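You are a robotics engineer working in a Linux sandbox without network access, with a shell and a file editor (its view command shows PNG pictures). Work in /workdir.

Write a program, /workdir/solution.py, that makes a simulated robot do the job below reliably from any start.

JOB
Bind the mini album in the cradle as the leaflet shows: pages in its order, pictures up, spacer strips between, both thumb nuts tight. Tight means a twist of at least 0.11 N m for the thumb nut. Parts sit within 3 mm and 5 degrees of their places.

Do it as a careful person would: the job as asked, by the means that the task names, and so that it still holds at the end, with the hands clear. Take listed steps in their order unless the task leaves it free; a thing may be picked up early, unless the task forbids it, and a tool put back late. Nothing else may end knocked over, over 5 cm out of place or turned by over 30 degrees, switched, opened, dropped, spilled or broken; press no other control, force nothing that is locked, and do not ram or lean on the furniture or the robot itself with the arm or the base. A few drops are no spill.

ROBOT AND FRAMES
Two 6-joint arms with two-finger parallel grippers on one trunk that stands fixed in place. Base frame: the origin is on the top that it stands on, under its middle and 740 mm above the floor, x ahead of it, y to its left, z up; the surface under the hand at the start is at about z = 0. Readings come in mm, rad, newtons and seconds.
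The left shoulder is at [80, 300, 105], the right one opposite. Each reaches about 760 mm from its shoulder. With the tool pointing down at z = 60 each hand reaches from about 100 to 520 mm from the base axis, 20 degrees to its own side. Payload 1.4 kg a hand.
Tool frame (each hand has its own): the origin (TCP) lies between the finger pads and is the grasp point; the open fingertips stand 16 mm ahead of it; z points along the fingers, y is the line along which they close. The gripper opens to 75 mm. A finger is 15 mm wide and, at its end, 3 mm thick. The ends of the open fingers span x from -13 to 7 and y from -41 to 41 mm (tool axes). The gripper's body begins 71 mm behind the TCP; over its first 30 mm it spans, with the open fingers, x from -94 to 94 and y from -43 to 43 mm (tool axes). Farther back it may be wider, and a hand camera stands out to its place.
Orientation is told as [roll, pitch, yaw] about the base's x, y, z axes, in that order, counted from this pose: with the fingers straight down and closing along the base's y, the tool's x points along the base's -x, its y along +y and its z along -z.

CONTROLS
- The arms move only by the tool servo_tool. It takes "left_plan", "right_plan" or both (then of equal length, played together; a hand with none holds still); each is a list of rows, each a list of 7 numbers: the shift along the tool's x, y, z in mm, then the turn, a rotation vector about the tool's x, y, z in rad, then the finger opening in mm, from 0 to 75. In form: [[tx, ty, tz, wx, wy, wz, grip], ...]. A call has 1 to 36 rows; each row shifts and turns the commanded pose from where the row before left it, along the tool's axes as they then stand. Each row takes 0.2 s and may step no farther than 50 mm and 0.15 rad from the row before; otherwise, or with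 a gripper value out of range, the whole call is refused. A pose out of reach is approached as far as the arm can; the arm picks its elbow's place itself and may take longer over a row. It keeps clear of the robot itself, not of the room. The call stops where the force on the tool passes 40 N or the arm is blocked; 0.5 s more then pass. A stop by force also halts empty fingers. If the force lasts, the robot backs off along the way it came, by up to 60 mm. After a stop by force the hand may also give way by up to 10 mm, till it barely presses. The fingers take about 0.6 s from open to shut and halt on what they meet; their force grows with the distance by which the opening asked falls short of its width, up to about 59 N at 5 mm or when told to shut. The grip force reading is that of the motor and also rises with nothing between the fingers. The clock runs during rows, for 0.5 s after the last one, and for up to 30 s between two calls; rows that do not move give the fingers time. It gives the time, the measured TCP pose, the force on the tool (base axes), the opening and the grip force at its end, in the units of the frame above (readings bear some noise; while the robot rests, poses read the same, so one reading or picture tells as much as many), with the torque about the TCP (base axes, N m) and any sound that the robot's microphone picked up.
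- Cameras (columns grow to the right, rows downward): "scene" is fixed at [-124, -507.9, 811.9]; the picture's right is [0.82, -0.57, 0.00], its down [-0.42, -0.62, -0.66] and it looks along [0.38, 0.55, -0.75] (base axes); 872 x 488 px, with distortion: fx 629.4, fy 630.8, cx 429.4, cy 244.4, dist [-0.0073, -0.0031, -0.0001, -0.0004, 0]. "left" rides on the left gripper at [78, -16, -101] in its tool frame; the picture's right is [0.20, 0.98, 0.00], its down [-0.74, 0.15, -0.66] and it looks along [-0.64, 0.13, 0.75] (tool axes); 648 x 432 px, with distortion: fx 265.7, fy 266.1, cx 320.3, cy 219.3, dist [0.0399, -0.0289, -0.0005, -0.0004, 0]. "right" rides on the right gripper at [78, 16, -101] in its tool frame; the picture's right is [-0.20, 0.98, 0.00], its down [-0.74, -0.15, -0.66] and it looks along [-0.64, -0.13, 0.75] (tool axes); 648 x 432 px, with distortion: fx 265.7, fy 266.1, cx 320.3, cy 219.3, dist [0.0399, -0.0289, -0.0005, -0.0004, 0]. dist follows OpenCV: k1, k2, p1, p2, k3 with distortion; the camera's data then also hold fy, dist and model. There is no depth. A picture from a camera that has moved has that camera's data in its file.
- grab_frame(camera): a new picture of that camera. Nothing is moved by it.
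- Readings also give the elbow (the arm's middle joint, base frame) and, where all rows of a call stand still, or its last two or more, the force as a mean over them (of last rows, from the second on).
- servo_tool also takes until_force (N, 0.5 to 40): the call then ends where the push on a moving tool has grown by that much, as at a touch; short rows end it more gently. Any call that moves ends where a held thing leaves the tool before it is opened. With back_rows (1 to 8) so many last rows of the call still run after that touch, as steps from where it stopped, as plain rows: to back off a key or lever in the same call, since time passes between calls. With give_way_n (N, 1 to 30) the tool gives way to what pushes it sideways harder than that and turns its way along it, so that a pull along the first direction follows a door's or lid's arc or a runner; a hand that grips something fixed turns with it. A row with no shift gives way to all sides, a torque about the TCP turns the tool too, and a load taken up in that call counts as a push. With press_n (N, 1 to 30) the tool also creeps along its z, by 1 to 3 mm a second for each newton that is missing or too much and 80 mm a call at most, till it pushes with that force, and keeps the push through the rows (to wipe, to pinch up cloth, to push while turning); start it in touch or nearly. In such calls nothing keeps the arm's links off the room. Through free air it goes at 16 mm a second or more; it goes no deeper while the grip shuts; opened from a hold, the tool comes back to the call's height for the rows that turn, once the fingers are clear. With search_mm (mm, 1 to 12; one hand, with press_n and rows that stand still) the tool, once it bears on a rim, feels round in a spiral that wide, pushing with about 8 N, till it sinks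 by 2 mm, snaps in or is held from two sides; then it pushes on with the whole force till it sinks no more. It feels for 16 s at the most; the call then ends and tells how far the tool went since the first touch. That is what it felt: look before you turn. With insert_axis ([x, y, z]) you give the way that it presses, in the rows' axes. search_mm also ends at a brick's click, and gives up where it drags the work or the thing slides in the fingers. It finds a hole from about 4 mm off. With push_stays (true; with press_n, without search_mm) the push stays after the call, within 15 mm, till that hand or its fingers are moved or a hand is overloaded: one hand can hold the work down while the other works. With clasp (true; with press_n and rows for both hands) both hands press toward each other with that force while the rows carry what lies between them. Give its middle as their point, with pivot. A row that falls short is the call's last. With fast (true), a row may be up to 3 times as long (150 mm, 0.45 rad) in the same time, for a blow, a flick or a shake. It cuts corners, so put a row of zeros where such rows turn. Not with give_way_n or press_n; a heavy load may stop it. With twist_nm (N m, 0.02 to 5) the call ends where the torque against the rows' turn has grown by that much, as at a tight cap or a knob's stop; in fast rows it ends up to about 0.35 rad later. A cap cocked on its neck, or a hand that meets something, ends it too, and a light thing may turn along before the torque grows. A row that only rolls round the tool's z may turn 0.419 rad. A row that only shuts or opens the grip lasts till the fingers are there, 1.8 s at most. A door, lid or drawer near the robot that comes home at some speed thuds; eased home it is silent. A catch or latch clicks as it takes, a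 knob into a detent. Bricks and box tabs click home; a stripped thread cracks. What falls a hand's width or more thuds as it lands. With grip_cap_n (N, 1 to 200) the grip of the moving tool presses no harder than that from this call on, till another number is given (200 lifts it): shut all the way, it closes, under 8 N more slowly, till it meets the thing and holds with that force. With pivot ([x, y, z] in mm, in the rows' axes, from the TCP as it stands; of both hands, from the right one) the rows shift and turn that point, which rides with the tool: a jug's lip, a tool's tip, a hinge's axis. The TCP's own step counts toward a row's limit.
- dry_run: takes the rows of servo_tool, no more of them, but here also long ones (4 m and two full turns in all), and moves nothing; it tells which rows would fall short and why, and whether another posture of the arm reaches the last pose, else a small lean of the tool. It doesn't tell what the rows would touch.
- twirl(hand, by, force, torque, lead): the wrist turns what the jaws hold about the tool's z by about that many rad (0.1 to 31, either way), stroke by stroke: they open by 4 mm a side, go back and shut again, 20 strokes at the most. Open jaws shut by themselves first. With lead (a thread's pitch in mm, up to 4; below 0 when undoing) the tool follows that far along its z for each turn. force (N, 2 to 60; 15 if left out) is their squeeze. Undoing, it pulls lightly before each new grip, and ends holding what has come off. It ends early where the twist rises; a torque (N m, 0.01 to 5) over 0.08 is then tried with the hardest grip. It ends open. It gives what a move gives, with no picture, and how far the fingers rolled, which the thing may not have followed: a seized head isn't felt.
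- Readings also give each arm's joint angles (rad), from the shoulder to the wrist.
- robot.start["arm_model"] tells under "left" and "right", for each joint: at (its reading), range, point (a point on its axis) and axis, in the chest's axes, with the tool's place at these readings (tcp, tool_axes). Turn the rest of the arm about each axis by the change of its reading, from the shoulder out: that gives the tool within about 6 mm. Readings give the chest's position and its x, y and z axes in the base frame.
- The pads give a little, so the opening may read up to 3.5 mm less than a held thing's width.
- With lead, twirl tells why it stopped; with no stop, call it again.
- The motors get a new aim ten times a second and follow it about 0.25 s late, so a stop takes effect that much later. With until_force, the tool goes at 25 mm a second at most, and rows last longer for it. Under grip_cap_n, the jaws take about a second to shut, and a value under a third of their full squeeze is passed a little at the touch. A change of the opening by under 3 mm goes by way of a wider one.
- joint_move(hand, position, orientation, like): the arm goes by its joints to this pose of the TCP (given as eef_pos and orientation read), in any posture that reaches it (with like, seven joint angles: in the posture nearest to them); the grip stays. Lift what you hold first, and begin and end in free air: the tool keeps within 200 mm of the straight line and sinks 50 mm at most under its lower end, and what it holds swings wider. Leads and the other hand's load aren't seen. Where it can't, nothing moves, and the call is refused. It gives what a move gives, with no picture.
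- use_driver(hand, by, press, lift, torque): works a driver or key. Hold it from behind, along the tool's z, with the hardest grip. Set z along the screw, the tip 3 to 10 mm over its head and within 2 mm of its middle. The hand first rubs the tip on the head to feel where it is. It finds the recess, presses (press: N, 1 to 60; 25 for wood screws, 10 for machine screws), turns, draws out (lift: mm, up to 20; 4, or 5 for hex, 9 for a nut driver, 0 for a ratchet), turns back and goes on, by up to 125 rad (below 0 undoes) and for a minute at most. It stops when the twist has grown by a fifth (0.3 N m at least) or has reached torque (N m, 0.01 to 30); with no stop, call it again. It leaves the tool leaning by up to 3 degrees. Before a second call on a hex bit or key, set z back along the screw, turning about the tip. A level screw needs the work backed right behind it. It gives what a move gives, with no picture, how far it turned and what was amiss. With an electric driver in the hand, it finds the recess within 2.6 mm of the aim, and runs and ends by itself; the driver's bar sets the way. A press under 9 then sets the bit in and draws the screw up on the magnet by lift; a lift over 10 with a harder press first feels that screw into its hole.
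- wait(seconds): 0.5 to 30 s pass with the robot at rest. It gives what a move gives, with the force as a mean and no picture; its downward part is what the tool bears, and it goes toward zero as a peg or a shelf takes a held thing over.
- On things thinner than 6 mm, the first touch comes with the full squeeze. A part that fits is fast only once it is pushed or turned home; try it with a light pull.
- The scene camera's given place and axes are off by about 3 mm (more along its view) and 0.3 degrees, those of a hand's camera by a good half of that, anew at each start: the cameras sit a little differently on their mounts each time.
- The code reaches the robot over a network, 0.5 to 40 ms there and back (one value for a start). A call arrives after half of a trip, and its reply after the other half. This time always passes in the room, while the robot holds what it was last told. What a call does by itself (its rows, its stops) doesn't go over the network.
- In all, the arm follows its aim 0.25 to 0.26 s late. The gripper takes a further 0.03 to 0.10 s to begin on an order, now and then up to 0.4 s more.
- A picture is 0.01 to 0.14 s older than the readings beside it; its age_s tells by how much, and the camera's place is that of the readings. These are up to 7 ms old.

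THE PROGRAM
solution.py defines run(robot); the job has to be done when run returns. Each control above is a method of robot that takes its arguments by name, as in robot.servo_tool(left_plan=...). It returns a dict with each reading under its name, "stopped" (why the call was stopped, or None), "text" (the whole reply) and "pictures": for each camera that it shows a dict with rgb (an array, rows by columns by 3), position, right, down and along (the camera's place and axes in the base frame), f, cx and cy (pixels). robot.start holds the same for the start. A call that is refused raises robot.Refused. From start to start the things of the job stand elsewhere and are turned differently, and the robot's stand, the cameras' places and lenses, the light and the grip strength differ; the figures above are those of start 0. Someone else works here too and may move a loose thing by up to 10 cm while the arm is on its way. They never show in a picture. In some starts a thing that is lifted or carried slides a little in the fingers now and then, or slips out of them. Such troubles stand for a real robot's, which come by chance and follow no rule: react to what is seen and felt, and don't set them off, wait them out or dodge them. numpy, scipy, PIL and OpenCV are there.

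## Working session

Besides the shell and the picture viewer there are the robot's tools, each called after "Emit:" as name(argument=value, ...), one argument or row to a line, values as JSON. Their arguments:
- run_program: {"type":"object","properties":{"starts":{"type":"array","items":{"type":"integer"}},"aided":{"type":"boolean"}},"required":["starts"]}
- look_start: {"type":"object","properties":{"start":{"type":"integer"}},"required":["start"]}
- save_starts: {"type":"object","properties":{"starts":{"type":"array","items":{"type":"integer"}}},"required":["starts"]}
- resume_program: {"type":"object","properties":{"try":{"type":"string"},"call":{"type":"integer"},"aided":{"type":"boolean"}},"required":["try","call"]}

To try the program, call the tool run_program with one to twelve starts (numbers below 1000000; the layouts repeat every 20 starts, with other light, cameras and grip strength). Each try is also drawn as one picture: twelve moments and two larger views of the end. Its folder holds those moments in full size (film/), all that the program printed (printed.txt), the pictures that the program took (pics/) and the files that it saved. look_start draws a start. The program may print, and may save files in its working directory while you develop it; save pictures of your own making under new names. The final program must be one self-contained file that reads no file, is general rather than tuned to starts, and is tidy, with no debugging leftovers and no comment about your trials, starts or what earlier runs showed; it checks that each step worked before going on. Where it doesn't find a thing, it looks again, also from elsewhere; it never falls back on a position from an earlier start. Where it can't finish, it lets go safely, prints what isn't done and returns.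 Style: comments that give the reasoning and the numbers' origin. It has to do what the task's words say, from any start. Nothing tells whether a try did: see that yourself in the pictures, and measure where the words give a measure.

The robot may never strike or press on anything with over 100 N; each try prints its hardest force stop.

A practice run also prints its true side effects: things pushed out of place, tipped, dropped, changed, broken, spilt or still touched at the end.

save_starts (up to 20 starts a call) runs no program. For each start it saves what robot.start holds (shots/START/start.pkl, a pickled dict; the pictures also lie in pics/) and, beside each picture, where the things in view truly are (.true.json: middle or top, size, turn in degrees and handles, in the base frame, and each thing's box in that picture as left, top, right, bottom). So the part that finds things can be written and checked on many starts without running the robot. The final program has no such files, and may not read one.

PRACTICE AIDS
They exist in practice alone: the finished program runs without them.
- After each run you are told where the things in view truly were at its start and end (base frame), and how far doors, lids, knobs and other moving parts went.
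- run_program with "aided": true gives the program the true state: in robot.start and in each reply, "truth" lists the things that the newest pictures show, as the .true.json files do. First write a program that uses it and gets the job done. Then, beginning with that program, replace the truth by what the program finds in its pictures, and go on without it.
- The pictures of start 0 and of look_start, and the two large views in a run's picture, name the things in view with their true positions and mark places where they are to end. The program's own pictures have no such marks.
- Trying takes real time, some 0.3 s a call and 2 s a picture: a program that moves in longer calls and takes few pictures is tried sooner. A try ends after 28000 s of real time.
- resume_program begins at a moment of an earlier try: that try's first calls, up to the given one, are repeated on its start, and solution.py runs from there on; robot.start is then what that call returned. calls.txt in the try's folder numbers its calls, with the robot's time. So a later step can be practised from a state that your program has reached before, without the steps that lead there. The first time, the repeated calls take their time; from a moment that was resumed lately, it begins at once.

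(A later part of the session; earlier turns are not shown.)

```bash
cd /workdir; cat src/50_arm.py
```

```text
# ---------------------------------------------------------------------------
# The arms
# ---------------------------------------------------------------------------

WIDE_OPEN = 75.0
AT_LIMIT = 0.06   # rad that a joint should keep from its end, to leave room for corrections
TOUCH = 8.0       # N; the joints' friction alone makes the vertical force read up to 4 N
FINGERTIP = 16.0  # the fingertips stand this far ahead of the TCP

# The fingers' outlines as the hand's camera sees them, measured in pictures: which finger (-1 on
# the camera's side), both ends (tool axes, y outward from the finger's inner face), outward direction.
FINGER_LINES = [(-1, (7.1, 2.7, 11.5), (7.4, 6.9, -13.0), (0, 1, 0)),
                (-1, (7.8, 9.6, -20.5), (7.8, 22.3, -51.0), (0, 1, 0)),
                (1, (8.0, 1.5, 11.5), (8.0, 6.0, -14.0), (0, 1, 0)),
                (1, (8.1, 8.7, -20.5), (8.2, 18.8, -45.0), (0, 1, 0)),
                (-1, (-9.4, -0.4, 9.5), (-52.9, 2.3, -38.5), (-1, 0, 0)),
                (1, (-9.4, -0.4, 9.5), (-52.9, 2.3, -38.5), (-1, 0, 0)),
                (1, (-2.0, 0.0, 15.1), (3.0, 0.0, 15.1), (0, 0, 1))]
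FINGER_HULLS = [[(8, 0, 15), (8, 2.5, 15), (-6, 0, 15), (8, 9.5, -20), (8, 0, -20), (-36, 0, -20)],
                [(8, 9.5, -20), (8, 0, -20), (-36, 0, -20), (8, 27, -56), (10, 27, -70), (-75, 0, -62)]]


class Chain:
    """An arm's joints and links, as robot.start tells them."""

    TURNING = [0, 1, 3, 4, 5, 6]  # the third of the seven joints is fixed

    def __init__(self, start, name):
        model = start["arm_model"][name]
        chest = frame(nearest_rotation(np.array(start["chest axes"]).T), start["chest position"])
        self.at = np.array(model["at"])[self.TURNING]
        self.low, self.high = (np.array(model["range"])[self.TURNING] + (0.02, -0.02)).T
        self.low[2] = 0.45  # with the elbow straighter than this, the arm is hard to steer
        self.points = carry(chest, model["point"])[self.TURNING]
        self.axes = unit(np.array(model["axis"])[self.TURNING] @ chest[:3, :3].T)
        self.tool = chest @ frame(nearest_rotation(np.array(model["tool_axes"]).T), model["tcp"])

    def pose(self, joints):
        """The tool's pose, and how it changes with each joint (6 x 6)."""
        pose, axes, points = np.eye(4), [], []
        for axis, point, angle in zip(self.axes, self.points, joints - self.at):
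            axes.append(pose[:3, :3] @ axis)
            points.append(carry(pose, point))
            rotation = turn(axis * angle)
            pose = pose @ frame(rotation, point - rotation @ point)
        pose = pose @ self.tool
        return pose, np.c_[np.cross(axes, pose[:3, 3] - points), axes].T


class TrueChain:
    """Where the tool truly is at given joint readings, learnt from the pictures of the mat.

    The unknowns: each joint's zero (6), the arm's foot's shift (3) and turn (3), and the sag of
    shoulder and elbow (2). Their usual values and spreads come from calibrating against the grid.
    """

    USUAL = np.r_[np.radians([0, 0.45, 0.3, 0, 0, 0]), 0, 0, 0, np.radians([0, -1.1, 0, 0.3, 0.3])]
    SPREAD = np.r_[np.radians([1, 1, 1, 5, 2, 3]), 20, 12, 6, np.radians([0.5, 0.6, 1, 0.3, 0.3])]
    SCATTER = np.array([0.6, 0.6, 0.6, 0.004, 0.004, 0.004])  # backlash that no model explains

    def __init__(self, chain):
        self.chain = chain
        self.errors = self.USUAL.copy()
        self.covariance = np.diag(self.SPREAD ** 2)
        self.rest = np.zeros(6)  # what the model left unexplained in the newest picture

    def model(self, joints):
        """The pose, and how it changes with the joints and with the unknowns."""
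        levers = -self.chain.pose(joints)[1][2, 1:3] / 300
        joints = joints + self.errors[:6] + np.r_[0, self.errors[12:] * levers, 0, 0, 0]
        pose, by_joint = self.chain.pose(joints)
        foot, rotation = self.chain.points[0], turn(self.errors[9:12])
        by_foot = np.eye(6)
        by_foot[:3, 3:] = np.cross(np.eye(3), pose[:3, 3] - foot).T
        pose = frame(rotation, foot - rotation @ foot + self.errors[6:9]) @ pose
        return pose, by_joint, np.c_[by_joint, by_foot, by_joint[:, 1:3] * levers]

    def pose(self, joints):
        return moved(self.model(joints)[0], self.rest)

    def doubt(self, joints):
        """By how many mm the predicted place may be off."""
        slope = self.model(joints)[2][:3]
        return 1 + np.sqrt(np.trace(slope @ self.covariance @ slope.T))

    def learn(self, sightings):
        """Fit the unknowns to pairs of joint readings and true poses, the newest last."""
        for _ in range(2 if len(sightings) > 8 else 4):
            normal_matrix = np.diag(1 / self.SPREAD ** 2)
            gradient = (self.USUAL - self.errors) / self.SPREAD ** 2
            for joints, seen in sightings:
                pose, _, slope = self.model(joints)
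                slope = slope / self.SCATTER[:, None]
                normal_matrix += slope.T @ slope
                gradient += slope.T @ (difference(pose, seen) / self.SCATTER)
            self.covariance = np.linalg.inv(normal_matrix)
            self.errors = self.errors + self.covariance @ gradient
        self.rest = difference(self.model(joints)[0], seen)

    def solve(self, goal, joints):
        """The readings near the given ones that put the tool there; at a joint's limit the turn gives way."""
        weight = np.array([1, 1, 1, 40, 40, 10])
        for _ in range(25):
            pose, slope, _ = self.model(joints)
            error = difference(moved(pose, self.rest), goal) * weight
            # The rows below the slope damp the step, which a nearly straight elbow would blow up.
            low, high = np.maximum(self.chain.low - joints, -0.25), np.minimum(self.chain.high - joints, 0.25)
            step = lsq_linear(np.vstack([slope * weight[:, None], 4 * np.eye(6)]), np.r_[error, np.zeros(6)],
                              (low, high), method="bvls").x
            joints = joints + step
            if np.abs(step).max() < 2e-4:
                break
        return joints

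    def posture(self, goal, joints):
        """Like solve(), for a goal that may lie far off: first aim the shoulder and the wrist's roll."""
        joints, foot = joints.copy(), self.chain.points[0]
        now, then = (np.arctan2(*(pose[:3, 3] - foot)[1::-1]) for pose in (self.pose(joints), goal))
        joints[0] += wrap(then - now) * np.sign(self.chain.axes[0, 2])
        pose, slope, _ = self.model(joints)
        roll = yaw_of(inverse(pose) @ goal) * np.sign(slope[3:, 5] @ pose[:3, 2])
        joints[5] = wrap(joints[5] + roll)
        return self.solve(goal, np.clip(joints, self.chain.low, self.chain.high))


class Arm:
    """One arm with its gripper and camera. All poses are true ones, not those that it reads."""

    def __init__(self, robot, name):
        self.robot, self.name = robot, name
        self.side = 1 if name == "left" else -1
        self.chain = Chain(robot.start, name)
        self.true = TrueChain(self.chain)
        self.reading = robot.start
        self.command = self.read_pose()  # the rows of servo_tool go on from the last commanded pose
        self.grip = WIDE_OPEN
        self.mat = None
        self.told_mount = inverse(self.command) @ View(robot.start["pictures"][name]).told
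        self.mount = self.told_mount
        self.finger_views, self.sightings = [], []
        self.load = self.in_hand = None  # what it holds, and that thing's pose in the tool's frame
        self.load_share = 1.0            # how well the load's edges fitted in the last picture
        self.taken_from = None           # where the load lay

    def read(self, what):
        return np.array(self.reading[f"{self.name}_{what}"], float)

    def read_pose(self):
        rotation = Rotation.from_euler("xyz", self.read("orientation")).as_matrix()
        return frame(rotation, self.read("eef_pos")) @ FINGERS_DOWN

    @property
    def joints(self):
        """The angles read in steps of 0.1 degrees, or 0.7 mm at the tool; the tool's pose reads finer."""
        joints = self.read("joint angles")[Chain.TURNING]
        pose, slope = self.chain.pose(joints)
        return joints + np.linalg.solve(slope, difference(pose, self.read_pose())).clip(-0.01, 0.01)

    @property
    def pose(self):
        return self.true.pose(self.joints)

    @property
    def opening(self):
        return float(self.read("opening"))

    @property
    def presses(self):
        """Whether something holds the tool up."""
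        return self.read("contact_force")[2] > TOUCH

    def spans(self, thing):
        """Whether the shut fingers stand as far apart as the thing is wide; the pads give by up to 3.5 mm."""
        return thing.width - 4.5 < self.opening < thing.width + 1.5

    def bearing(self, pose):
        """The direction in which a place lies from the arm's foot."""
        return np.arctan2(*(pose[:3, 3] - self.chain.points[0])[1::-1])

    def distance(self, pose):
        return np.linalg.norm((pose[:3, 3] - self.chain.points[0])[:2])

    def nearest(self, goal):
        """The pose that the tool would reach when sent to the goal."""
        return self.true.pose(self.true.posture(goal, self.joints))

    def strain(self, goal):
        """0 for a pose well within reach, AT_LIMIT where a joint is at its end, then plus the rad that it misses by.

        A nearly straight elbow counts as well, for small moves then turn the joints far.
        """
        joints = self.true.posture(goal, self.joints)
        error = difference(goal, self.true.pose(joints))
        margin = np.minimum(joints - self.chain.low, self.chain.high - joints).min()
        return (np.linalg.norm(error[3:]) + np.linalg.norm(error[:3]) / 100
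                + max(0, AT_LIMIT - margin) + 0.15 * max(0, 0.9 - joints[2]))

    def meets_itself(self, *goals):
        """Close to the arm's foot, the gripper's wide body may meet it."""
        poses = [self.command, *self.route(goals, 40)[::-3][::-1]]
        rows = [[*(difference(a, b).reshape(2, 3) @ a[:3, :3]).ravel(), self.grip] for a, b in zip(poses, poses[1:])]
        return "robot's body" in self.robot.dry_run(**{self.name + "_plan": np.array(rows).tolist()})["text"]

    # -- moving --

    def route(self, goals, pace):
        """Poses as the arm reads them, pace mm apart, that lead along straight lines through the goals."""
        path, joints = [], self.joints
        for goal in goals:
            end = self.true.posture(goal, joints)
            a, b = self.true.pose(joints)[:3, 3], self.true.pose(end)[:3, 3]
            swing = np.linalg.norm(self.true.model(joints)[1][3:] @ (end - joints))
            count = int(np.ceil(max(np.linalg.norm(b - a) / pace, swing / 0.11, 1)))
            for part in np.arange(1, count + 1) / count:
                between = np.clip(joints + part * (end - joints), self.chain.low, self.chain.high)
                between = self.true.solve(frame(self.true.pose(between)[:3, :3], a + part * (b - a)), between)
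                path.append(self.chain.pose(between)[0])
            joints = end
        return path

    def go(self, *goals, pace=35.0, **options):
        """Move through the goals, pace mm a row. Tells whether nothing stopped it."""
        path = self.route(goals, pace)
        lag = difference(self.chain.pose(self.joints)[0], self.command)
        shares = np.linspace(1, 0, len(path) + 1)[1:]
        done = self.play([moved(pose, lag * share) for pose, share in zip(path, shares)], **options)
        if done and not self.presses:
            # The tool comes to rest about 1 mm off its command. Half of that is new with each move and
            # half lasts (sag, friction), so the next moves allow for a running mean of it.
            self.command = moved(self.command, 0.4 * difference(self.command, self.read_pose()))
        return done

    def play(self, poses, **options):
        """Send poses, as the arm reads them, in rows of 50 mm and 0.15 rad at most (fast ones 0.45 rad)."""
        rows, most_turn = [], 0.44 if options.get("fast") else 0.145
        for pose in poses:
            change = difference(self.command, pose)
            count = int(max(np.linalg.norm(change[:3]) / 48, np.linalg.norm(change[3:]) / most_turn)) + 1
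            for left in range(count, 0, -1):
                change = difference(self.command, pose).reshape(2, 3) @ self.command[:3, :3] / left
                step, swing = change[0].round(1), change[1].round(4)  # the robot rounds them so
                rows.append([*step, *swing, self.grip])
                self.command = self.command @ frame(turn(swing), step)
        for first in range(0, len(rows), 36):
            plan = np.array(rows[first:first + 36]).tolist()
            self.reading = self.robot.servo_tool(**{self.name + "_plan": plan}, **options)
            if self.reading["stopped"]:
                break
        astray = difference(self.command, self.read_pose())
        if self.reading["stopped"] or np.linalg.norm(astray[:3]) > 8 or np.linalg.norm(astray[3:]) > 0.06:
            self.command = self.read_pose()  # as the robot does after a stop, or a row that fell short
        return not self.reading["stopped"] and np.linalg.norm(astray[:3]) < 20

    def swivel(self, start, axis, angle, pace, **options):
        """From the pose `start`, turn about the vertical through a point, pace rad a row.

        The TCP lies beside the last joint's axis, so the whole arm takes part, and its errors would
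        lead a plain roll some millimetres astray.
        """
        path, joints = [], self.joints
        for part in np.linspace(0, angle, int(abs(angle) / pace) + 2)[1:]:
            joints = self.true.solve(level(*axis, part) @ shift(*-axis) @ start, joints)
            path.append(self.chain.pose(joints)[0])
        self.play(path, **options)

    def set_grip(self, opening, **options):
        self.grip = float(np.clip(opening, 0, WIDE_OPEN))
        self.play([self.command], **options)

    # -- seeing --

    def finger_frames(self, opening):
        """For each finger, how to take points from its table into the tool's frame."""
        sides = {finger: finger * self.side for finger in (-1, 1)}
        return {finger: frame(np.diag([1, y, 1]), (0, y * opening / 2, 0)) for finger, y in sides.items()}

    def calibrate_mount(self, view):
        """The camera sits some 6 mm off its told place at most; the open fingers in its pictures show where.

        A fit finds its way from some 4 mm off, so it is begun from all round.
        """
        view = copy(view)
        view.pose = self.told_mount
        self.finger_views.append(view)
        frames = self.finger_frames(WIDE_OPEN)
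        rows = np.vstack([segment(*carry(frames[finger], (a, b)), frames[finger][:3, :3] @ out, 1)
                          for finger, a, b, out in FINGER_LINES])
        results = [fit(lambda eye: rows, self.finger_views, shift(*start), (3, 3, 3, 0.002, 0.002, 0.002),
                       reaches=(7, 5, 3, 2, 2)) for start in product((-4, 0, 4), repeat=3)]
        self.mount = inverse(max(results, key=lambda result: result.share).pose) @ self.told_mount

    def free_pixels(self, view):
        """The mask of what the gripper leaves in view."""
        reach = max(45, self.opening / 2 + 27)
        hulls = [carry(place, hull) for place in self.finger_frames(self.opening).values() for hull in FINGER_HULLS]
        hulls.append([(x, y * reach, z) for x, z in ((10, -60), (-75, -60), (10, -90), (-75, -110)) for y in (-1, 1)])
        free = np.ones(view.rgb.shape[:2], np.uint8)
        for hull in hulls:
            local = carry(inverse(self.mount), hull)
            uv = local[:, :2] / local[:, 2:] * view.focal + view.centre
            cv2.fillConvexPoly(free, cv2.convexHull(np.round(uv).astype(np.int32)), 0)
        return cv2.erode(free, np.ones((7, 7), np.uint8))

    def mask_in(self, scene):
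        """Mark what the arm hides from the scene camera; its links are up to 120 mm thick, its gripper 190."""
        pose = self.read_pose()
        corners = np.array([self.chain.points[0] * (1, 1, 0), self.chain.points[1], self.read("elbow"),
                            carry(pose, (0, 0, -210)), carry(pose, (0, 0, -70))])
        for a, b, radius in zip(corners, corners[1:], (60, 60, 60, 95)):
            for point in np.linspace(a, b, 10):
                size = radius * scene.focal[0] / np.linalg.norm(point - scene.eye)
                cv2.circle(scene.free, scene.pixels(point).astype(int).tolist(), int(size), 0, -1)

    def look(self):
        """A new picture. If view.sure, the grid in it has told where the camera and the tool are."""
        view = View(self.robot.grab_frame(camera=self.name)["pictures"][self.name])
        if self.opening > WIDE_OPEN - 0.5 and len(self.finger_views) < 5:
            self.calibrate_mount(view)
        view.free = self.free_pixels(view)
        # Before anything is learnt, the place that the tool reads is the best guess.
        expected = self.pose if self.sightings else self.read_pose()
        doubt = self.true.doubt(self.joints) if self.sightings else 12.0

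        def guess(rotation):
            axes = expected[:3, :3] if rotation is None else rotation @ self.mount[:3, :3].T
            return frame(axes, expected[:3, 3]) @ self.mount

        camera = locate_camera(view, self.mat, guess, doubt)
        view.sure = camera is not None
        view.pose = camera if view.sure else guess(None)
        if view.sure:
            # Of several sightings in one posture only the newest counts.
            self.sightings = [old for old in self.sightings[-40:] if np.abs(old[0] - self.joints).max() > 0.15]
            self.sightings.append((self.joints, camera))
            self.true.learn([(joints, seen @ inverse(self.mount)) for joints, seen in self.sightings])
        return view
```

```bash
cd /workdir; cat src/60_things.py src/65_leaflet.py
```

```text
# ---------------------------------------------------------------------------
# The things of the job. Sizes are measured in pictures located by the grid.
# ---------------------------------------------------------------------------
# A thing's frame lies in the middle of its underside: x along its length, y toward its holes, z up.

RAIL_TOP = 20.0      # the drying rests stand 12 mm high on the mat
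POST_X, POST_Y = 35.0, 19.0
POST_TOP = 44.0      # above the post cover's underside
THREAD_TOP = 41.5    # a nut comes down this far before it has to be turned

# Colours as log(red / green), log(blue / green) and log brightness, each relative to the mat's,
# which takes out the light and the camera's cast; then the spread of the hue and of the brightness.
COLOURS = {"red": (1.17, -0.24, -0.3, 0.25, 0.8), "yellow": (0.27, -1.25, 0.05, 0.25, 0.8),
           "green": (-0.59, -0.44, -0.55, 0.2, 0.8), "blue": (-0.5, 0.33, -0.1, 0.2, 0.8),
           "brown": (0.35, -0.49, 0.1, 0.08, 0.8), "wood": (0.22, -0.34, 0.25, 0.07, 0.8),
           "dark": (0.1, 0.02, -1.0, 0.08, 0.45), "pale": (0.02, -0.15, 0.5, 0.16, 0.35),
           "teal": (-0.17, -0.01, -0.35, 0.08, 0.6), "brass": (0.32, -1.1, -0.2, 0.28, 1.0)}


def likeness(colours, white, name):
    """From 0 to 1: how much like the named colour these are, where a grey thing has the colour white."""
    red, blue, bright, hue_spread, bright_spread = COLOURS[name]
    logs = np.log((colours.clip(0) + 5) / (white + 5))
    hue = np.hypot(logs[..., 0] - logs[..., 1] - red, logs[..., 2] - logs[..., 1] - blue) / hue_spread
    return np.exp(-0.5 * (hue ** 4 + ((logs.mean(-1) - bright) / bright_spread) ** 4))


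def post_edges(x, above, eye):
    """A post's outline above some height; its last 7 mm taper to a tip of 2 mm radius."""
    rows = [circle(x, POST_Y, POST_TOP, 2.0, count=12),
            cone_sides((x, POST_Y), (POST_TOP - 7, 2.95), (POST_TOP - 1, 2.15), eye)]
    if above < POST_TOP - 10:
        rows.append(cone_sides((x, POST_Y), (above + 1, 2.95), (POST_TOP - 7, 2.95), eye))
    return np.vstack(rows)


class Thing:
    name = "thing"
    period = 2 * np.pi                 # the turn after which it looks the same
    supports = (RAIL_TOP, MAT_TOP)     # heights at which it may lie
    holes = ((-POST_X, POST_Y, 0), (POST_X, POST_Y, 0))
    rim = POST_TOP                     # the height in the album at which it may catch on its way down
    least_count = 50                   # so many samples of its edges must be in view
    least_share = 0.62                 # with the right pose over 75 % of them meet an edge, by chance about half
    least_held_share = 0.62            # the same between the fingers
    least_sought_share = 0.62          # the same where it is sought anew
    slip = (1.5, 0.4, 3, 0.015, 0.08, 0.01)  # leeway in the fingers: it may slide and pivot between them
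    tumble = (8, 8, 12, 0.35, 0.2, 0.15)     # leeway from where its colours lie, after a fall
    half, thick, height = (0.0, 0.0), 0.0, 0.0
    faces = ()                         # seen from above: colour, x from, x to, y from, y to
    bulges = ()                        # boxes (low corner, high corner) that may hide its own edges

    def __init__(self):
        self.pose = None
        self.misses = 0  # attempts at it that went wrong
        self.seat = shift(y=POST_Y - self.holes[0][1])  # its place in the album's frame, but for the height

    @property
    def face_height(self):
        return self.thick

    @property
    def leads(self):
        """The points of its underside that must get past the rim."""
        return self.holes

    @property
    def width(self):
        return 2 * self.half[1]

    def outline(self, eye):
        raise NotImplementedError

    def edges(self, eye):
        rows = self.outline(eye)
        return rows[~hidden(rows[:, :3], eye, [(np.eye(4), *box) for box in self.bulges])]

    def board(self):
        return rectangle(-self.half[0], self.half[0], -self.half[1], self.half[1], self.thick)

    def hole_rims(self):
        return np.vstack([circle(x, y, self.thick, 3.45, count=16) for x, y, _ in self.holes])

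    def pattern(self, x, y):
        """For each of its colours, weights of these points: positive where it belongs, negative up to 6 mm round it."""
        near = (np.abs(x) < self.half[0] + 6) & (np.abs(y) < self.half[1] + 6)
        wanted = {face[0]: np.zeros(x.shape, bool) for face in self.faces if face[0]}
        for colour, x0, x1, y0, y1 in self.faces:
            for name in wanted:
                wanted[name][(x > x0) & (x < x1) & (y > y0) & (y < y1)] = name == colour
        return {name: np.float32((inside / inside.sum() - (near & ~inside) / (near & ~inside).sum()) / len(wanted))
                for name, inside in wanted.items()}

    def is_shown_by(self, result):
        return result.share > self.least_share and result.count >= self.least_count

    def is_found_by(self, result):
        return self.is_shown_by(result) and result.share > self.least_sought_share

    def covers(self, pose):
        return self.pose is not None and np.all(np.abs((inverse(self.pose) @ pose)[:2, 3]) < self.half)

    def boxes(self, pose):
        """What it hides of other things, with a margin for the blur of its own edges."""
        half = np.array(self.half) + 0.8
        return [(pose, (*-half, 0), (*half, self.thick)), *((pose, *box) for box in self.bulges)]


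class Page(Thing):
    half, thick, height = (55.0, 29.0), 2.4, 6.0
    bulges = (((-46.8, -24.8, 2.4), (46.8, 3.8, 5.9)),)  # the picture stands proud of the page

    def __init__(self, colour):
        super().__init__()
        self.colour, self.name = colour, f"{colour} page"
        self.faces = ((colour, -55, 55, -29, 29), (None, -47, 47, -25, 4))

    def outline(self, eye):
        return np.vstack([self.board(), self.hole_rims(), rectangle(-47, 47, -25, 4, self.height, -1)])


class Strip(Thing):
    name, period = "spacer strip", np.pi
    holes = ((-POST_X, 0, 0), (POST_X, 0, 0))
    half, thick, height = (55.0, 10.0), 4.0, 4.0
    faces = (("brown", -55, 55, -10, 10),)
    least_count = 35

    def outline(self, eye):
        """Of a side seen at a grazing angle, the upper and the lower edge lie too close to be told apart."""
        board = self.board()
        slant = ((eye - board[:, :3]) * board[:, 6:9]).sum(1) / eye[2]
        return np.vstack([board[(slant < 0) | (slant > 0.4)], self.hole_rims()])


class PostCover(Thing):
    name = "post cover"
    half, thick, height = (57.0, 30.0), 3.0, POST_TOP
    rim, leads = 6.0, ((-57, 0, 0), (57, 0, 0))  # its ends go between the cradle's walls
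    faces = (("dark", -57, 57, -30, 30), ("pale", -47, 47, -25, 4))
    bulges = (((-46.8, -24.8, 3.0), (46.8, 3.8, 6.5)),)

    def outline(self, eye):
        return np.vstack([self.board(), rectangle(-47, 47, -25, 4, 6.6, -1),
                          *(post_edges(x, self.thick, eye) for x in (-POST_X, POST_X))])


class PatternedCover(Thing):
    name = "patterned cover"
    half, thick, height = (57.0, 30.0), 3.0, 3.0
    faces = (("dark", -57, 57, 8, 30), ("pale", -57, 57, -30, 8))

    def outline(self, eye):
        """Its sides are as dark as its spine, so along the spine's near sides it is the lower edge that shows."""
        board = self.board()
        board[facing(board, eye) & (board[:, 1] > 8), 2] = 0.4
        return np.vstack([board, self.hole_rims(), segment((-55, 8.1, 3), (55, 8.1, 3), (0, 1, 0), -1)])


class Nut(Thing):
    """A knurled head, 20 mm across and 8 mm high, on a narrow collar."""

    name, period, supports = "thumb nut", 0.0, (MAT_TOP,)
    holes = ((0, 0, 0),)
    half, thick, height = (10.0, 10.0), 12.0, 12.0
    # Its thread takes hold at the first touch of the post's tip. Lifted from there it would lift the
    # album, so that it counts as being on with a wide margin.
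    rim = POST_TOP + 3
    # It mirrors the dark gripper, so that much of its outline fades against the dark spine.
    least_count, least_share, least_held_share = 20, 0.5, 0.25
    least_sought_share = 0.78  # in plain view it reaches 85 % standing, and up to 70 % lying on its side
    slip = (0.02, 0.3, 3, 0.002, 0.002, 0.002)  # it is too small to show its distance, and slides only downward
    tumble = (5, 5, 12, 0.002, 0.002, 0.002)
    faces = (("brass", -9, 9, -9, 9),)
    views = ()  # the newest pictures of it on its post, since it was last turned

    def outline(self, eye):
        """Its silhouette and hole. The near top edge is left out: its bevel glints now light, now dark."""
        top, foot = circle(0, 0, 11.7, 9.9, count=48), circle(0, 0, 3.7, 9.75, count=48)
        return np.vstack([top[~facing(top, eye)], foot[facing(foot, eye)], circle(0, 0, 12, 3.05, count=8),
                          cone_sides((0, 0), (4, 9.85), (11.5, 9.85), eye)])


class Cradle(Thing):
    name, period, supports = "cradle", np.pi, (MAT_TOP,)
    half, thick, height = (74.5, 50.8), 10.0, 30.0
    face_height = 22.0
    ledge = 24.0  # the post cover rests this high, between two wooden blocks with walls round it
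    faces = (("teal", -75, 75, -50, 50), ("wood", -66, -40, -38, 38), ("wood", 40, 66, -38, 38))
    bulges = tuple((np.minimum(*corners) + 0.2, np.maximum(*corners) - 0.2)
                   for low, high in (((40, -38, 10), (65.5, 38, ledge)), ((57.7, -38, 10), (65.5, 38, 29)),
                                     ((40, 32, 10), (65.5, 38, 29)), ((40, -38, 10), (65.5, -32, 29)))
                   for corners in (np.array([low, high]), np.array([low, high]) * (-1, 1, 1)))

    def outline(self, eye):
        """The edges of base and walls; their bevels make the walls look half a millimetre lower."""
        rows = [rectangle(-self.half[0], self.half[0], -self.half[1], self.half[1], 10, weight=0.1)]
        for end in (-1, 1):
            rows += [segment((65.6 * end, -36, 29.4), (65.6 * end, 36, 29.4), (end, 0, 0)),
                     segment((57.6 * end, -30, 29.4), (57.6 * end, 30, 29.4), (-end, 0, 0)),
                     segment((39.8 * end, -30, self.ledge), (39.8 * end, 30, self.ledge), (-end, 0, 0))]
            for side in (-1, 1):
                rows += [segment((41 * end, 38 * side, 29.6), (65 * end, 38 * side, 29.6), (0, side, 0)),
                         segment((41 * end, 32 * side, 29.6), (57 * end, 32 * side, 29.6), (0, -side, 0))]
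        return np.vstack(rows)


class Album:
    """The post cover with what is stacked on it so far, in the post cover's frame."""

    def __init__(self):
        self.pose = None
        self.parts = []
        self.nuts = []  # those that are tight

    @property
    def thick(self):
        return sum(part.thick for part in self.parts)

    @property
    def free_posts(self):
        return [x for x in (-POST_X, POST_X) if all(nut.seat[0, 3] != x for nut in self.nuts)]

    def place_of(self, part, height):
        return self.pose @ raised(part.seat, height)

    def spears(self, part):
        """Whether a post stands in one of the part's holes."""
        x, y, z = carry(inverse(self.pose) @ part.pose, part.holes).T
        return bool(self.parts) and np.any((np.hypot(np.abs(x) - POST_X, y - POST_Y) < 4) & (z < POST_TOP))

    def misfit(self, part, height):
        """How far the part's leads lie beside their places at the most, and how high each is above that height."""
        place = self.place_of(part, height)
        if part.period == np.pi and part.pose[:3, 0] @ place[:3, 0] < 0:  # either way round will do
            place = place @ level(0, 0, 0, np.pi)
        errors = carry(part.pose, part.leads) - carry(place, part.leads)
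        return np.linalg.norm(errors[:, :2], axis=1).max(), errors[:, 2]

    def marks(self, eye):
        """The outlines of the posts, or of the nuts on them."""
        rows = [post_edges(x, self.thick, eye) for x in self.free_posts]
        for nut in self.nuts:
            place = np.r_[nut.seat[:2, 3], self.thick]
            rows.append(nut.edges(eye - place) + np.r_[place, np.zeros(8)])
        return np.vstack(rows)


def colour_maps(names, views, plane, half_x, half_y, cell):
    """For each colour, a map of it on the plane from all views; steep looks count most."""
    sums, total = dict.fromkeys(names, 0.0), 1e-6
    for view in views:
        colours, seen, points = view.plan(plane, half_x, half_y, cell)
        weight = seen * (unit(view.eye - points) @ plane[:3, 2]).clip(0) ** 8
        total = total + weight
        for name in names:
            sums[name] = sums[name] + weight * likeness(colours, view.mat_colour, name)
    return {name: (sums[name] / total).astype(np.float32) for name in names}, points


def colour_matches(thing, views, plane):
    """Scores and poses on the plane, best first, at which the colours lie as on the thing's face."""
    cell = 2.0
    steps = int(np.hypot(*thing.half) / cell + 6)
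    x, y = np.mgrid[-steps:steps + 1, -steps:steps + 1] * cell
    maps, points = colour_maps(thing.pattern(x, y), views, plane, *(MAT_HALF + 40), cell)
    yaws = np.arange(0, max(thing.period, 0.01), np.radians(4))
    scores = np.zeros((len(yaws), *points.shape[:2]), np.float32)
    for score, yaw in zip(scores, yaws):
        pattern = thing.pattern(np.cos(yaw) * x + np.sin(yaw) * y, np.cos(yaw) * y - np.sin(yaw) * x)
        for name, weights in pattern.items():
            score += cv2.filter2D(maps[name], -1, weights, borderType=cv2.BORDER_CONSTANT)
    best = scores.max(0)
    peaks = np.argwhere((best == ndimage.maximum_filter(best, 13)) & (best > 0.25))
    return [(best[i, j], level(*points[i, j], yaw_of(plane) + yaws[scores[:, i, j].argmax()]))
            for i, j in sorted(peaks, key=lambda p: -best[p[0], p[1]])[:8]]


def colour_fit(thing, views, guess):
    """The pose of the thing's face, at any height and tilt, that suits the colours best (a cross-entropy search)."""
    x, y = np.meshgrid(*(np.linspace(-half - 5.5, half + 5.5, int(half / 3) + 12) for half in thing.half))
    face, pattern = np.c_[x.ravel(), y.ravel(), np.zeros(x.size)], thing.pattern(x.ravel(), y.ravel())
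    maps = [(view, np.float32(likeness(view.soft, view.mat_colour, name) * view.free), weights)
            for view in views for name, weights in pattern.items()]
    mean, spread, random = np.zeros(6), np.array(thing.tumble), np.random.default_rng(0)
    for _ in range(16):
        trials = mean + spread * random.standard_normal((160, 6))
        points = np.array([carry(guess @ frame(turn(trial[3:]), trial[:3]), face) for trial in trials])
        scores = sum(cv2.remap(likes, np.float32(view.pixels(points)), None, cv2.INTER_LINEAR) @ weights
                     for view, likes, weights in maps)
        best = trials[np.argsort(-scores)[:16]]
        mean, spread = best.mean(0), (spread + best.std(0)) / 2
    return guess @ frame(turn(mean[3:]), mean[:3])


# Leeways, along and about a thing's own axes.
LYING = (4, 4, 0.2, 0.003, 0.003, 0.06)         # it lies flat at a known height
ON_POSTS = (1, 1, 3, 0.05, 0.05, 0.02)          # it may have caught anywhere on the posts
ON_SEAT = (1.5, 1.5, 0.2, 0.03, 0.003, 0.02)    # it is down, but may sag by 2 degrees about its holes' line
UNMOVED = (0.6, 0.3, 0.8, 0.005, 0.015, 0.005)  # it has kept its place in the fingers


def fit_around(thing, views, guess, leeway, boxes=(), enough=0.75):
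    """Like fit(), but if too few samples meet an edge, try again from all round the guess.

    A fit finds its way from some 2 mm off, so only the directions with more leeway need new starts.
    """
    best = fit(thing.edges, views, guess, leeway, boxes)
    if best.share < enough:
        levers = (1, 1, 1, thing.half[1], thing.half[0], 0)
        for start in product(*((-1.25 * free, 0, 1.25 * free) if free * lever > 2 else (0,)
                               for free, lever in zip(leeway, levers))):
            if any(start):
                result = fit(thing.edges, views, guess @ frame(turn(start[3:]), start[:3]), leeway, boxes)
                if result.share > best.share + 0.02 and result.count >= thing.least_count:
                    best = result
    return best


def nearest_views(views, pose, count=3):
    return sorted(views, key=lambda view: np.linalg.norm(view.eye - pose[:3, 3]))[:count]


def fit_freely(thing, views, guess):
    """Like fit(), for a thing that may lie aslant at any height; that takes pictures from several sides."""
    return fit(thing.edges, views, guess, np.array(thing.tumble) / 3, reaches=(8, 6, 4, 3, 2, 2))


def search(thing, views, mat, support, taken=(), margin=0.0):
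    """The poses, best first, where colours and edges fit the thing lying at that height, clear of those taken.

    margin: by how much the fit must be better than just passable, as it is for a thing in plain view.
    """
    found = []
    for score, pose in colour_matches(thing, views, raised(mat, support + thing.face_height - MAT_TOP)):
        if not any(other.covers(pose) for other in taken):
            near = nearest_views(views, pose)
            result = fit_around(thing, near, raised(pose, -thing.face_height), LYING)
            if thing.is_found_by(result) and result.share > thing.least_share + margin:
                aslant = fit_freely(thing, near, result.pose)
                note('search', thing.name, result.share, aslant.share, difference(result.pose, aslant.pose))
                found.append((score + result.share, (aslant if aslant.share > result.share + 0.12 else result).pose))
    return [pose for _, pose in sorted(found, key=lambda pair: -pair[0])]


def search_fallen(thing, views, mat, others):
    """The best pose of a thing that may have fallen onto anything, apart from the others of its kind."""
    def is_new(pose):
        return all(np.linalg.norm((pose - other.pose)[:2, 3]) > 6 for other in others if other.pose is not None)

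    found = []
    for height in (15, 35, 60):  # about on the rests, on the cradle, on the album
        matches = [face for _, face in colour_matches(thing, views, raised(mat, height)) if is_new(face)]
        for face in matches[:3]:
            near = nearest_views(views, face, 5)
            result = fit_freely(thing, near, colour_fit(thing, near, face) @ shift(z=-thing.face_height))
            # Steeper than 50 degrees, the gripper's body would meet the table before the fingers met the thing.
            if thing.is_found_by(result) and is_new(result.pose) and tilt_of(result.pose) < 0.9:
                found.append(result)
    return max(found, key=lambda result: result.share).pose if found else None
# ---------------------------------------------------------------------------
# The leaflet
# ---------------------------------------------------------------------------

PAGE_COLOURS = ("red", "yellow", "green", "blue")
# The steps stand five to a row, 78 mm apart, in rows 82 mm apart. Steps 4, 6, 8 and 10 add a page.
PAGE_STEPS = [(-82 * ((step - 1) // 5), -78 * ((step - 1) % 5)) for step in (4, 6, 8, 10)]


def page_order(views, mat):
    """The pages' colours in the order of the leaflet's steps, or None if they are not plain.

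    A step draws its new part in full colour over the faded earlier ones: a page shows as a bar
    of about 40 x 5 mm that sinks a little to the right, with blank paper above it.
    """
    # The sheet stands some 25 mm behind the mat and leans back by 25 degrees; x runs up it, y to the left.
    sheet = mat @ frame(turn((0, np.radians(-65), 0)), (MAT_HALF[0] + 25, 0, -MAT_TOP)) @ shift(170)
    up, left = np.mgrid[-14:15, -20:21]
    bar, above = (np.abs(up - 0.15 * left - height) < 2.5 for height in (0, 9))
    strength = {name: np.zeros((301, 601)) for name in PAGE_COLOURS}
    for view in views:
        colours, seen, _ = view.plan(sheet, 150, 300, 1.0)
        # The light's tint changes across the sheet, so colours count against the mean of about one step.
        colours = colours.clip(0) * seen[..., None]
        total, weight = (cv2.GaussianBlur(np.float32(layer), (0, 0), 30) for layer in (colours, seen))
        logs = np.log(colours / (total / (weight[..., None] + 1e-3) + 1) + 0.15)
        hue = np.stack([logs[..., 0] - logs[..., 1], logs[..., 2] - logs[..., 1]], -1)
        blank = cv2.filter2D(np.exp(logs.mean(-1)).clip(0, 0.9) / 0.9, -1, above / above.sum()) ** 3
        for name in PAGE_COLOURS:
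            way = unit(np.array(COLOURS[name][:2]))
            pure = (hue @ way - 1.5 * np.abs(hue @ (way[1], -way[0]))).clip(0, 0.6) * seen
            bars = ndimage.maximum_filter(cv2.filter2D(pure, -1, bar / bar.sum()) * blank, 15)
            strength[name] = np.maximum(strength[name], bars)
    # An order's score is the geometric mean of its four bars, wherever the sheet's steps are laid on the pictures.
    # The right one scores about 0.2, twice as much as one with two pages swapped.
    offsets = np.array(PAGE_STEPS) - PAGE_STEPS[2]
    shifted = {(name, k): (ndimage.shift(strength[name], -offset, order=0) + 0.01) ** 0.25
               for name in PAGE_COLOURS for k, offset in enumerate(offsets)}
    (second, _), (best, order) = sorted((np.prod([shifted[name, k] for k, name in enumerate(order)], 0).max(), order)
                                        for order in permutations(PAGE_COLOURS))[-2:]
    return order if best > max(0.1, 1.25 * second) else None
```

```bash
cd /workdir; sed -n 1,330p src/70_job.py
```

```text
# ---------------------------------------------------------------------------
# The job
# ---------------------------------------------------------------------------

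CLEAR = 95.0    # fingertips travel this high: the posts reach up to z = 76, a nut on a post's tip to 86
SQUEEZE = 30.0  # N, for carrying
DEPTH = 9.5     # the fingertips reach this far below a part on a rest, so that it may slide some way
SEATED = 3.5    # mm: a picture gives a part's height to 2 mm, and one that has caught is 5 mm high or more
STROKE = 1.8    # rad that the hand turns to either side of straight ahead; the last joint ends at 2.06
TWIST = 0.29    # N m as read: twice the 0.11 asked for, plus the wrist's friction; the thread bears over 0.6
ATTEMPTS = 5


class Trouble(Exception):
    """A step did not work."""


def note(*a):
    pass


Plan = namedtuple("Plan", "cost arm grasp pose seat")


class Job:
    def __init__(self, robot):
        self.robot = robot
        self.left, self.right = self.arms = [Arm(robot, name) for name in ("left", "right")]
        self.working = None  # the arm that is out of its parking place
        self.mat = None
        self.cradle, self.post_cover, self.top_cover = Cradle(), PostCover(), PatternedCover()
        self.pages = {colour: Page(colour) for colour in PAGE_COLOURS}
        self.strips, self.nuts = [Strip() for _ in range(5)], [Nut() for _ in range(2)]
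        self.parts = [self.post_cover, self.top_cover, *self.pages.values(), *self.strips, *self.nuts]
        self.album = Album()

    @property
    def missing(self):
        """The parts that are not yet in their places."""
        return [part for part in self.parts if part not in self.album.parts + self.album.nuts]

    # -- getting about --

    def rise(self, arm):
        arm.go(raised(arm.pose, max(CLEAR + FINGERTIP - arm.pose[2, 3], 3)), pace=15)

    def park(self):
        """The arms refuse to bring their tools closer together than some 200 mm."""
        if self.working:
            self.travel(self.working, upright(230, self.working.side * 370, 190, 0))
            self.working = None

    def engage(self, arm):
        """Have the other arm make way."""
        if self.working is not arm:
            self.park()
        self.working = arm

    def way_to(self, arm, goal):
        """Up, across and down."""
        here, height = arm.pose, CLEAR + FINGERTIP
        if np.linalg.norm((goal - here)[:2, 3]) < 12 and np.linalg.norm(difference(here, goal)[3:]) < 0.3:
            return [goal]
        return [raised(pose, height - pose[2, 3]) for pose in (here, goal) if pose[2, 3] < height - 3] + [goal]

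    def travel(self, arm, goal):
        self.engage(arm)
        for _ in range(4):  # a row at the edge of the reach may fall short, which ends the call
            if arm.go(*self.way_to(arm, goal), pace=25 if arm.load else 35):
                return
            if arm.reading["stopped"]:
                break
        raise Trouble(f"the {arm.name} arm did not get through")

    # -- finding things --

    def see_mat(self, pictures):
        scene, hands = View(pictures["scene"]), [View(pictures[arm.name]) for arm in self.arms]
        for arm, view in zip(self.arms, hands):
            arm.mask_in(scene)
            view.free = arm.free_pixels(view)
        return find_mat(scene, hands)

    def find_mat(self):
        mat = self.see_mat(self.robot.start["pictures"])
        if mat is None:
            for arm in self.arms:  # from higher up and farther out they see more of it, and hide less
                arm.go(upright(330, arm.side * 420, 230, 0))
            mat = self.see_mat({name: self.robot.grab_frame(camera=name)["pictures"][name]
                                for name in ("scene", "left", "right")})
        if mat is None:
            raise Trouble("the mat is not to be seen")
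        # A slanting look from afar may misplace the mat by 30 mm; a hand's own place is known to about 3 mm.
        for arm in self.arms:
            arm.mat = mat
            view = arm.look()
            if view.sure:
                mat = shift(*(arm.read_pose() - arm.pose)[:2, 3]) @ settle_mat(mat, view)
                break
        self.mat = mat
        for arm in self.arms:
            arm.mat, arm.sightings = mat, []
            arm.look()

    def survey(self, lanes):
        """Pictures from lines along the mat, so many mm beyond its middle, each camera looking inward."""
        views = []
        for arm in (self.right, self.left):
            for lane, distance in product(lanes, (325, 195, 80)):
                self.travel(arm, self.mat @ upright(lane, arm.side * distance, 125, -arm.side * np.pi / 2))
                views.append(arm.look())
        return [view for view in views if view.sure]

    def find_cradle(self, views):
        """Someone may have moved it. Once parts lie in it, the uppermost tells where it may be."""
        cradle, album = self.cradle, self.album
        if cradle.pose is None:
            cradle.pose = next(iter(search(cradle, views, self.mat, MAT_TOP)), None)
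            return cradle.pose is not None

        def cradle_share(change):
            pose = change @ cradle.pose
            return fit(cradle.edges, nearest_views(views, pose), pose, LYING).share

        top = album.parts[-1] if album.parts else cradle
        was = album.place_of(top, album.thick - top.thick) if album.parts else cradle.pose
        result = fit_around(top, nearest_views(views, was), was, LYING, enough=top.least_share)
        note('cradle', result.share, result.count, difference(was, result.pose))
        # It may also be where it was, hidden by something that has fallen onto it.
        poses = [result.pose] if top.is_shown_by(result) else [was, *search(top, views, self.mat, was[2, 3])]
        change = max((level(*pose[:2, 3], 0, wrap(yaw_of(pose) - yaw_of(was), top.period)) @ shift(*-was[:2, 3])
                      for pose in poses), key=cradle_share)
        for thing in [cradle, album, *self.parts]:  # the loose parts among them are sought anew
            if thing.pose is not None:
                thing.pose = change @ thing.pose
        return True

    def left_on_album(self, part, views):
        """The pose of a part that was last seen over the cradle, if it is still there."""
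        if part.pose is None or not self.cradle.covers(part.pose):
            return None
        result = fit_around(part, nearest_views(views, part.pose), part.pose, ON_POSTS)
        note('left on album', part.name, result.share, result.count, difference(part.pose, result.pose))
        # Lower than its seat, the edges are those of a part that is stacked already.
        on_top = result.pose[2, 3] > MAT_TOP + Cradle.ledge + self.album.thick - 2
        return result.pose if part.is_found_by(result) and on_top else None

    def find_parts(self, parts, views):
        """Give each of these parts, in their order, the best pose that nothing else has taken."""
        for part in parts:
            part.pose = self.left_on_album(part, views)
        for part in parts:
            for support in part.supports:
                if part.pose is None:
                    alike = [other for other in parts if other.name == part.name and other.pose is None]
                    for other, pose in zip(alike, search(part, views, self.mat, support, [self.cradle, *parts], 0.1)):
                        other.pose = pose

    def look_round(self, wanted):
        """Find the cradle and the loose parts anew; look from elsewhere too while a wanted one is not found.

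        Of like parts, the wanted one is found last. So one that has fallen is cleared away first.
        """
        loose = [part for part in self.missing if all(part is not arm.load for arm in self.arms)]
        loose.sort(key=lambda part: part in wanted)
        views, lost = [], [self.cradle]
        for lanes in ((0,), (-95, 85)):
            views += self.survey(lanes)
            if views and self.find_cradle(views):
                self.find_parts(loose, views)
                lost = [part for part in wanted if part.pose is None]
                note('found', [(part.name, None if part.pose is None else part.pose[:3, 3].round().tolist()) for part in loose])
                if not lost:
                    return
        for part in lost:
            if part is not self.cradle:
                alike = [other for other in self.parts if other.name == part.name and other not in self.album.parts]
                part.pose = search_fallen(part, views, self.mat, alike)
            if part.pose is None:
                raise Trouble(f"the {part.name} is not to be found")
            note('fallen', part.name, part.pose[:3, 3], np.degrees(tilt_of(part.pose)))

    def read_leaflet(self):
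        arm, views = self.left, []
        for places in (((100, -40, 220), (100, 130, 220)), ((70, 45, 260), (110, -110, 200), (110, 220, 200))):
            arm.grip = 0.0  # shut fingers hide less of it
            for place in places:
                self.travel(arm, self.mat @ frame(turn((0, -0.7, 0)), place) @ FINGERS_DOWN)
                views.append(arm.look())
            arm.grip = WIDE_OPEN
            order = page_order(views, self.mat)
            if order:
                return [self.pages[colour] for colour in order]
        raise Trouble("the leaflet cannot be read")

    # -- planning --

    def grasp_of(self, part, pose, yaw, lean):
        """The tool's pose in a part's frame: across its width, leaning about the line along which it closes."""
        along, middle = 0.0, part.thick / 2
        if isinstance(part, Nut):
            depth = -2.0  # the fingertips stay beside its collar, just off what it stands on
        elif abs(pose[2, 3] - RAIL_TOP) < 1 and tilt_of(pose) < 0.02:
            depth = min(DEPTH, POST_TOP - 4.5 - self.album.thick)  # off the stack until it is 4 mm down the posts
        else:
            depth = 2.0   # they bear lightly on whatever it lies on
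            if isinstance(part, Strip) and part.misses > 1:  # it fits into gaps beside the cradle where no finger does
                along = -35 * np.sign((inverse(pose) @ self.cradle.pose)[0, 3])
        return upright(along, 0, middle, yaw) @ frame(turn((0, lean, 0))) @ shift(z=middle + depth - FINGERTIP)

    def over_seat(self, arm, seat, in_hand, height):
        """The strain and the tool's pose that holds a part over its seat, this high above the album's underside.

        At the end of its reach the tool cannot point straight down. A board may then roll a
        little about the line of its holes, which still lets it slide down the posts.
        """
        options = []
        for roll in (0, 0.05, -0.05, 0.1, -0.1):
            rolled = frame(turn((roll, 0, 0)), (0, POST_Y, height)) @ shift(y=-POST_Y)
            goal = self.album.pose @ rolled @ seat @ inverse(in_hand)
            options.append((arm.strain(goal) + 0.4 * abs(roll), goal))
            if options[-1][0] < 0.02:
                break
        return min(options, key=lambda option: option[0])

    def holding(self, arm, height):
        """The tool's pose that holds its load over the load's seat."""
        return self.over_seat(arm, arm.load.seat, arm.in_hand, height)[1]

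    def choices(self, arm, part):
        """The ways to handle a part: the tool's yaw on it, which of its like poses counts, and its seat."""
        if not isinstance(part, Nut):
            return [(yaw, part.pose @ level(0, 0, 0, half), part.seat)
                    for yaw in (0, np.pi) for half in np.arange(0, 6, part.period)]
        ahead = arm.bearing(self.album.pose) - yaw_of(self.album.pose)
        aside = (0, 1.1, -1.1)[part.misses % 3]  # something beside the nut may have been in a finger's way
        pose = level(*part.pose[:3, 3], arm.bearing(part.pose) + aside)
        return [(0, pose, level(x, POST_Y, 0, ahead + 0.5 * STROKE)) for x in self.album.free_posts]

    def plans(self, part):
        """The arms and grasps that suit both taking and placing, the easiest first."""
        options = []
        for lean in (0, 0.12, -0.12, 0.25, -0.25):
            for arm in self.arms:
                for yaw, pose, seat in self.choices(arm, part):
                    grasp = self.grasp_of(part, pose, yaw, lean)
                    taking = arm.strain(pose @ grasp)
                    if taking < AT_LIMIT + 0.3:
                        placing = self.over_seat(arm, seat, inverse(grasp), part.rim + 3)[0]
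                        far = sum(arm.distance(place) for place in (pose, self.album.pose @ seat))
                        cost = taking + 3 * placing + 0.15 * abs(lean) + 2e-5 * far
                        options.append(Plan(cost, arm, grasp, pose, seat))
            options.sort(key=lambda option: -option.cost)
            while options and options[-1].cost < 0.035:  # good enough to spare the reckoning of more
                yield options.pop()
        yield from reversed(options)

    def choose_album_pose(self):
        """The cradle takes the album either way round. The leaflet has the posts on the far side."""
        options = []
        for yaw in (0, np.pi):
            self.album.pose = pose = self.cradle.pose @ level(0, 0, Cradle.ledge, yaw)
            cost = max(next((plan.cost for plan in self.plans(part)), np.inf)
                       for part in (self.post_cover, self.top_cover, *self.pages.values()))
            options.append((cost - 0.2 * (inverse(self.mat) @ pose)[0, 1], pose))
            note('album option', np.degrees(yaw_of(pose)), cost)
        self.album.pose = min(options, key=lambda option: option[0])[1]

    # -- taking and letting go --

    def see_lying(self, arm, part):
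        view = arm.look()
        result = fit_around(part, [view], part.pose, LYING)
        note('lying', part.name, view.sure, result.share, result.count, difference(part.pose, result.pose))
        if not part.is_shown_by(result):
            raise Trouble(f"the {part.name} is no longer where it was")
        part.pose = result.pose

    def see_held(self, arm):
        """Measure the load, and give the picture.

        Along the line of sight a picture tells little, so the load counts as unmoved in the
        fingers unless a slide fits clearly better.
        """
        part = arm.load
        if not arm.spans(part):
            raise Trouble(f"the {part.name} has slipped out of the fingers")
        view, guess, enough = arm.look(), arm.pose @ arm.in_hand, arm.load_share - 0.04
        result = fit(part.edges, [view], guess, np.minimum(UNMOVED, part.slip), reaches=(3, 2, 2))
        for drop in (0, 7.5):  # a search reaches 6 mm down, the fingertips up to 13
            if result.share < enough:
                slid = fit_around(part, [view], raised(guess, -drop), part.slip, enough=enough)
                result = slid if slid.share > result.share + 0.08 else result
        note('held', part.name, view.sure, result.share, result.count, difference(arm.in_hand, inverse(arm.pose) @ result.pose), arm.opening, arm.read('contact_force'))
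        if result.share < part.least_held_share or result.count < part.least_count:
            raise Trouble(f"the {part.name} is not in the fingers as it was")
        part.pose, arm.in_hand, arm.load_share = result.pose, inverse(arm.pose) @ result.pose, result.share
        return view

    def reach_for(self, arm, part, grasp):
        """Bring the open fingers down round the part."""
        def goal(height):
            pose = part.pose @ raised(grasp, height)
            return frame(arm.nearest(pose)[:3, :3], pose[:3, 3])

        arm.grip = part.width + 13
        self.travel(arm, goal(part.height + 27))
        self.see_lying(arm, part)
        for attempt in range(5):
            # The rests' cross-bars, 4 mm high, lie 9 mm beside the parts: the fingers close in before they pass them.
            free = arm.go(goal(0 if attempt else 4), pace=8, until_force=2 * TOUCH)
            self.see_lying(arm, part)
            error = (goal(0) - arm.pose)[:3, 3]
            note('grasp error', error, arm.read('contact_force'))
            if arm.presses or not free:
                if carry(inverse(part.pose) @ arm.pose, (0, 0, FINGERTIP))[2] > part.thick / 2 + 2:
                    raise Trouble(f"the fingers met something beside the {part.name}")
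                return
            if attempt and abs(error[2]) < 0.9 + 0.2 * attempt and np.linalg.norm(error[:2]) < 1.2 + 0.3 * attempt:
                return
            arm.grip = part.width + 8

    def take(self, arm, part, grasp):
        self.reach_for(arm, part, grasp)
        arm.set_grip(0, grip_cap_n=SQUEEZE)
        note('shut', arm.opening, arm.read('finger_force'))
        if not arm.spans(part):
            raise Trouble(f"the fingers did not close on the {part.name}")
        # Shutting centres and squares the part between the fingers.
        x, _, z = (inverse(arm.pose) @ part.pose)[:3, 3]
```

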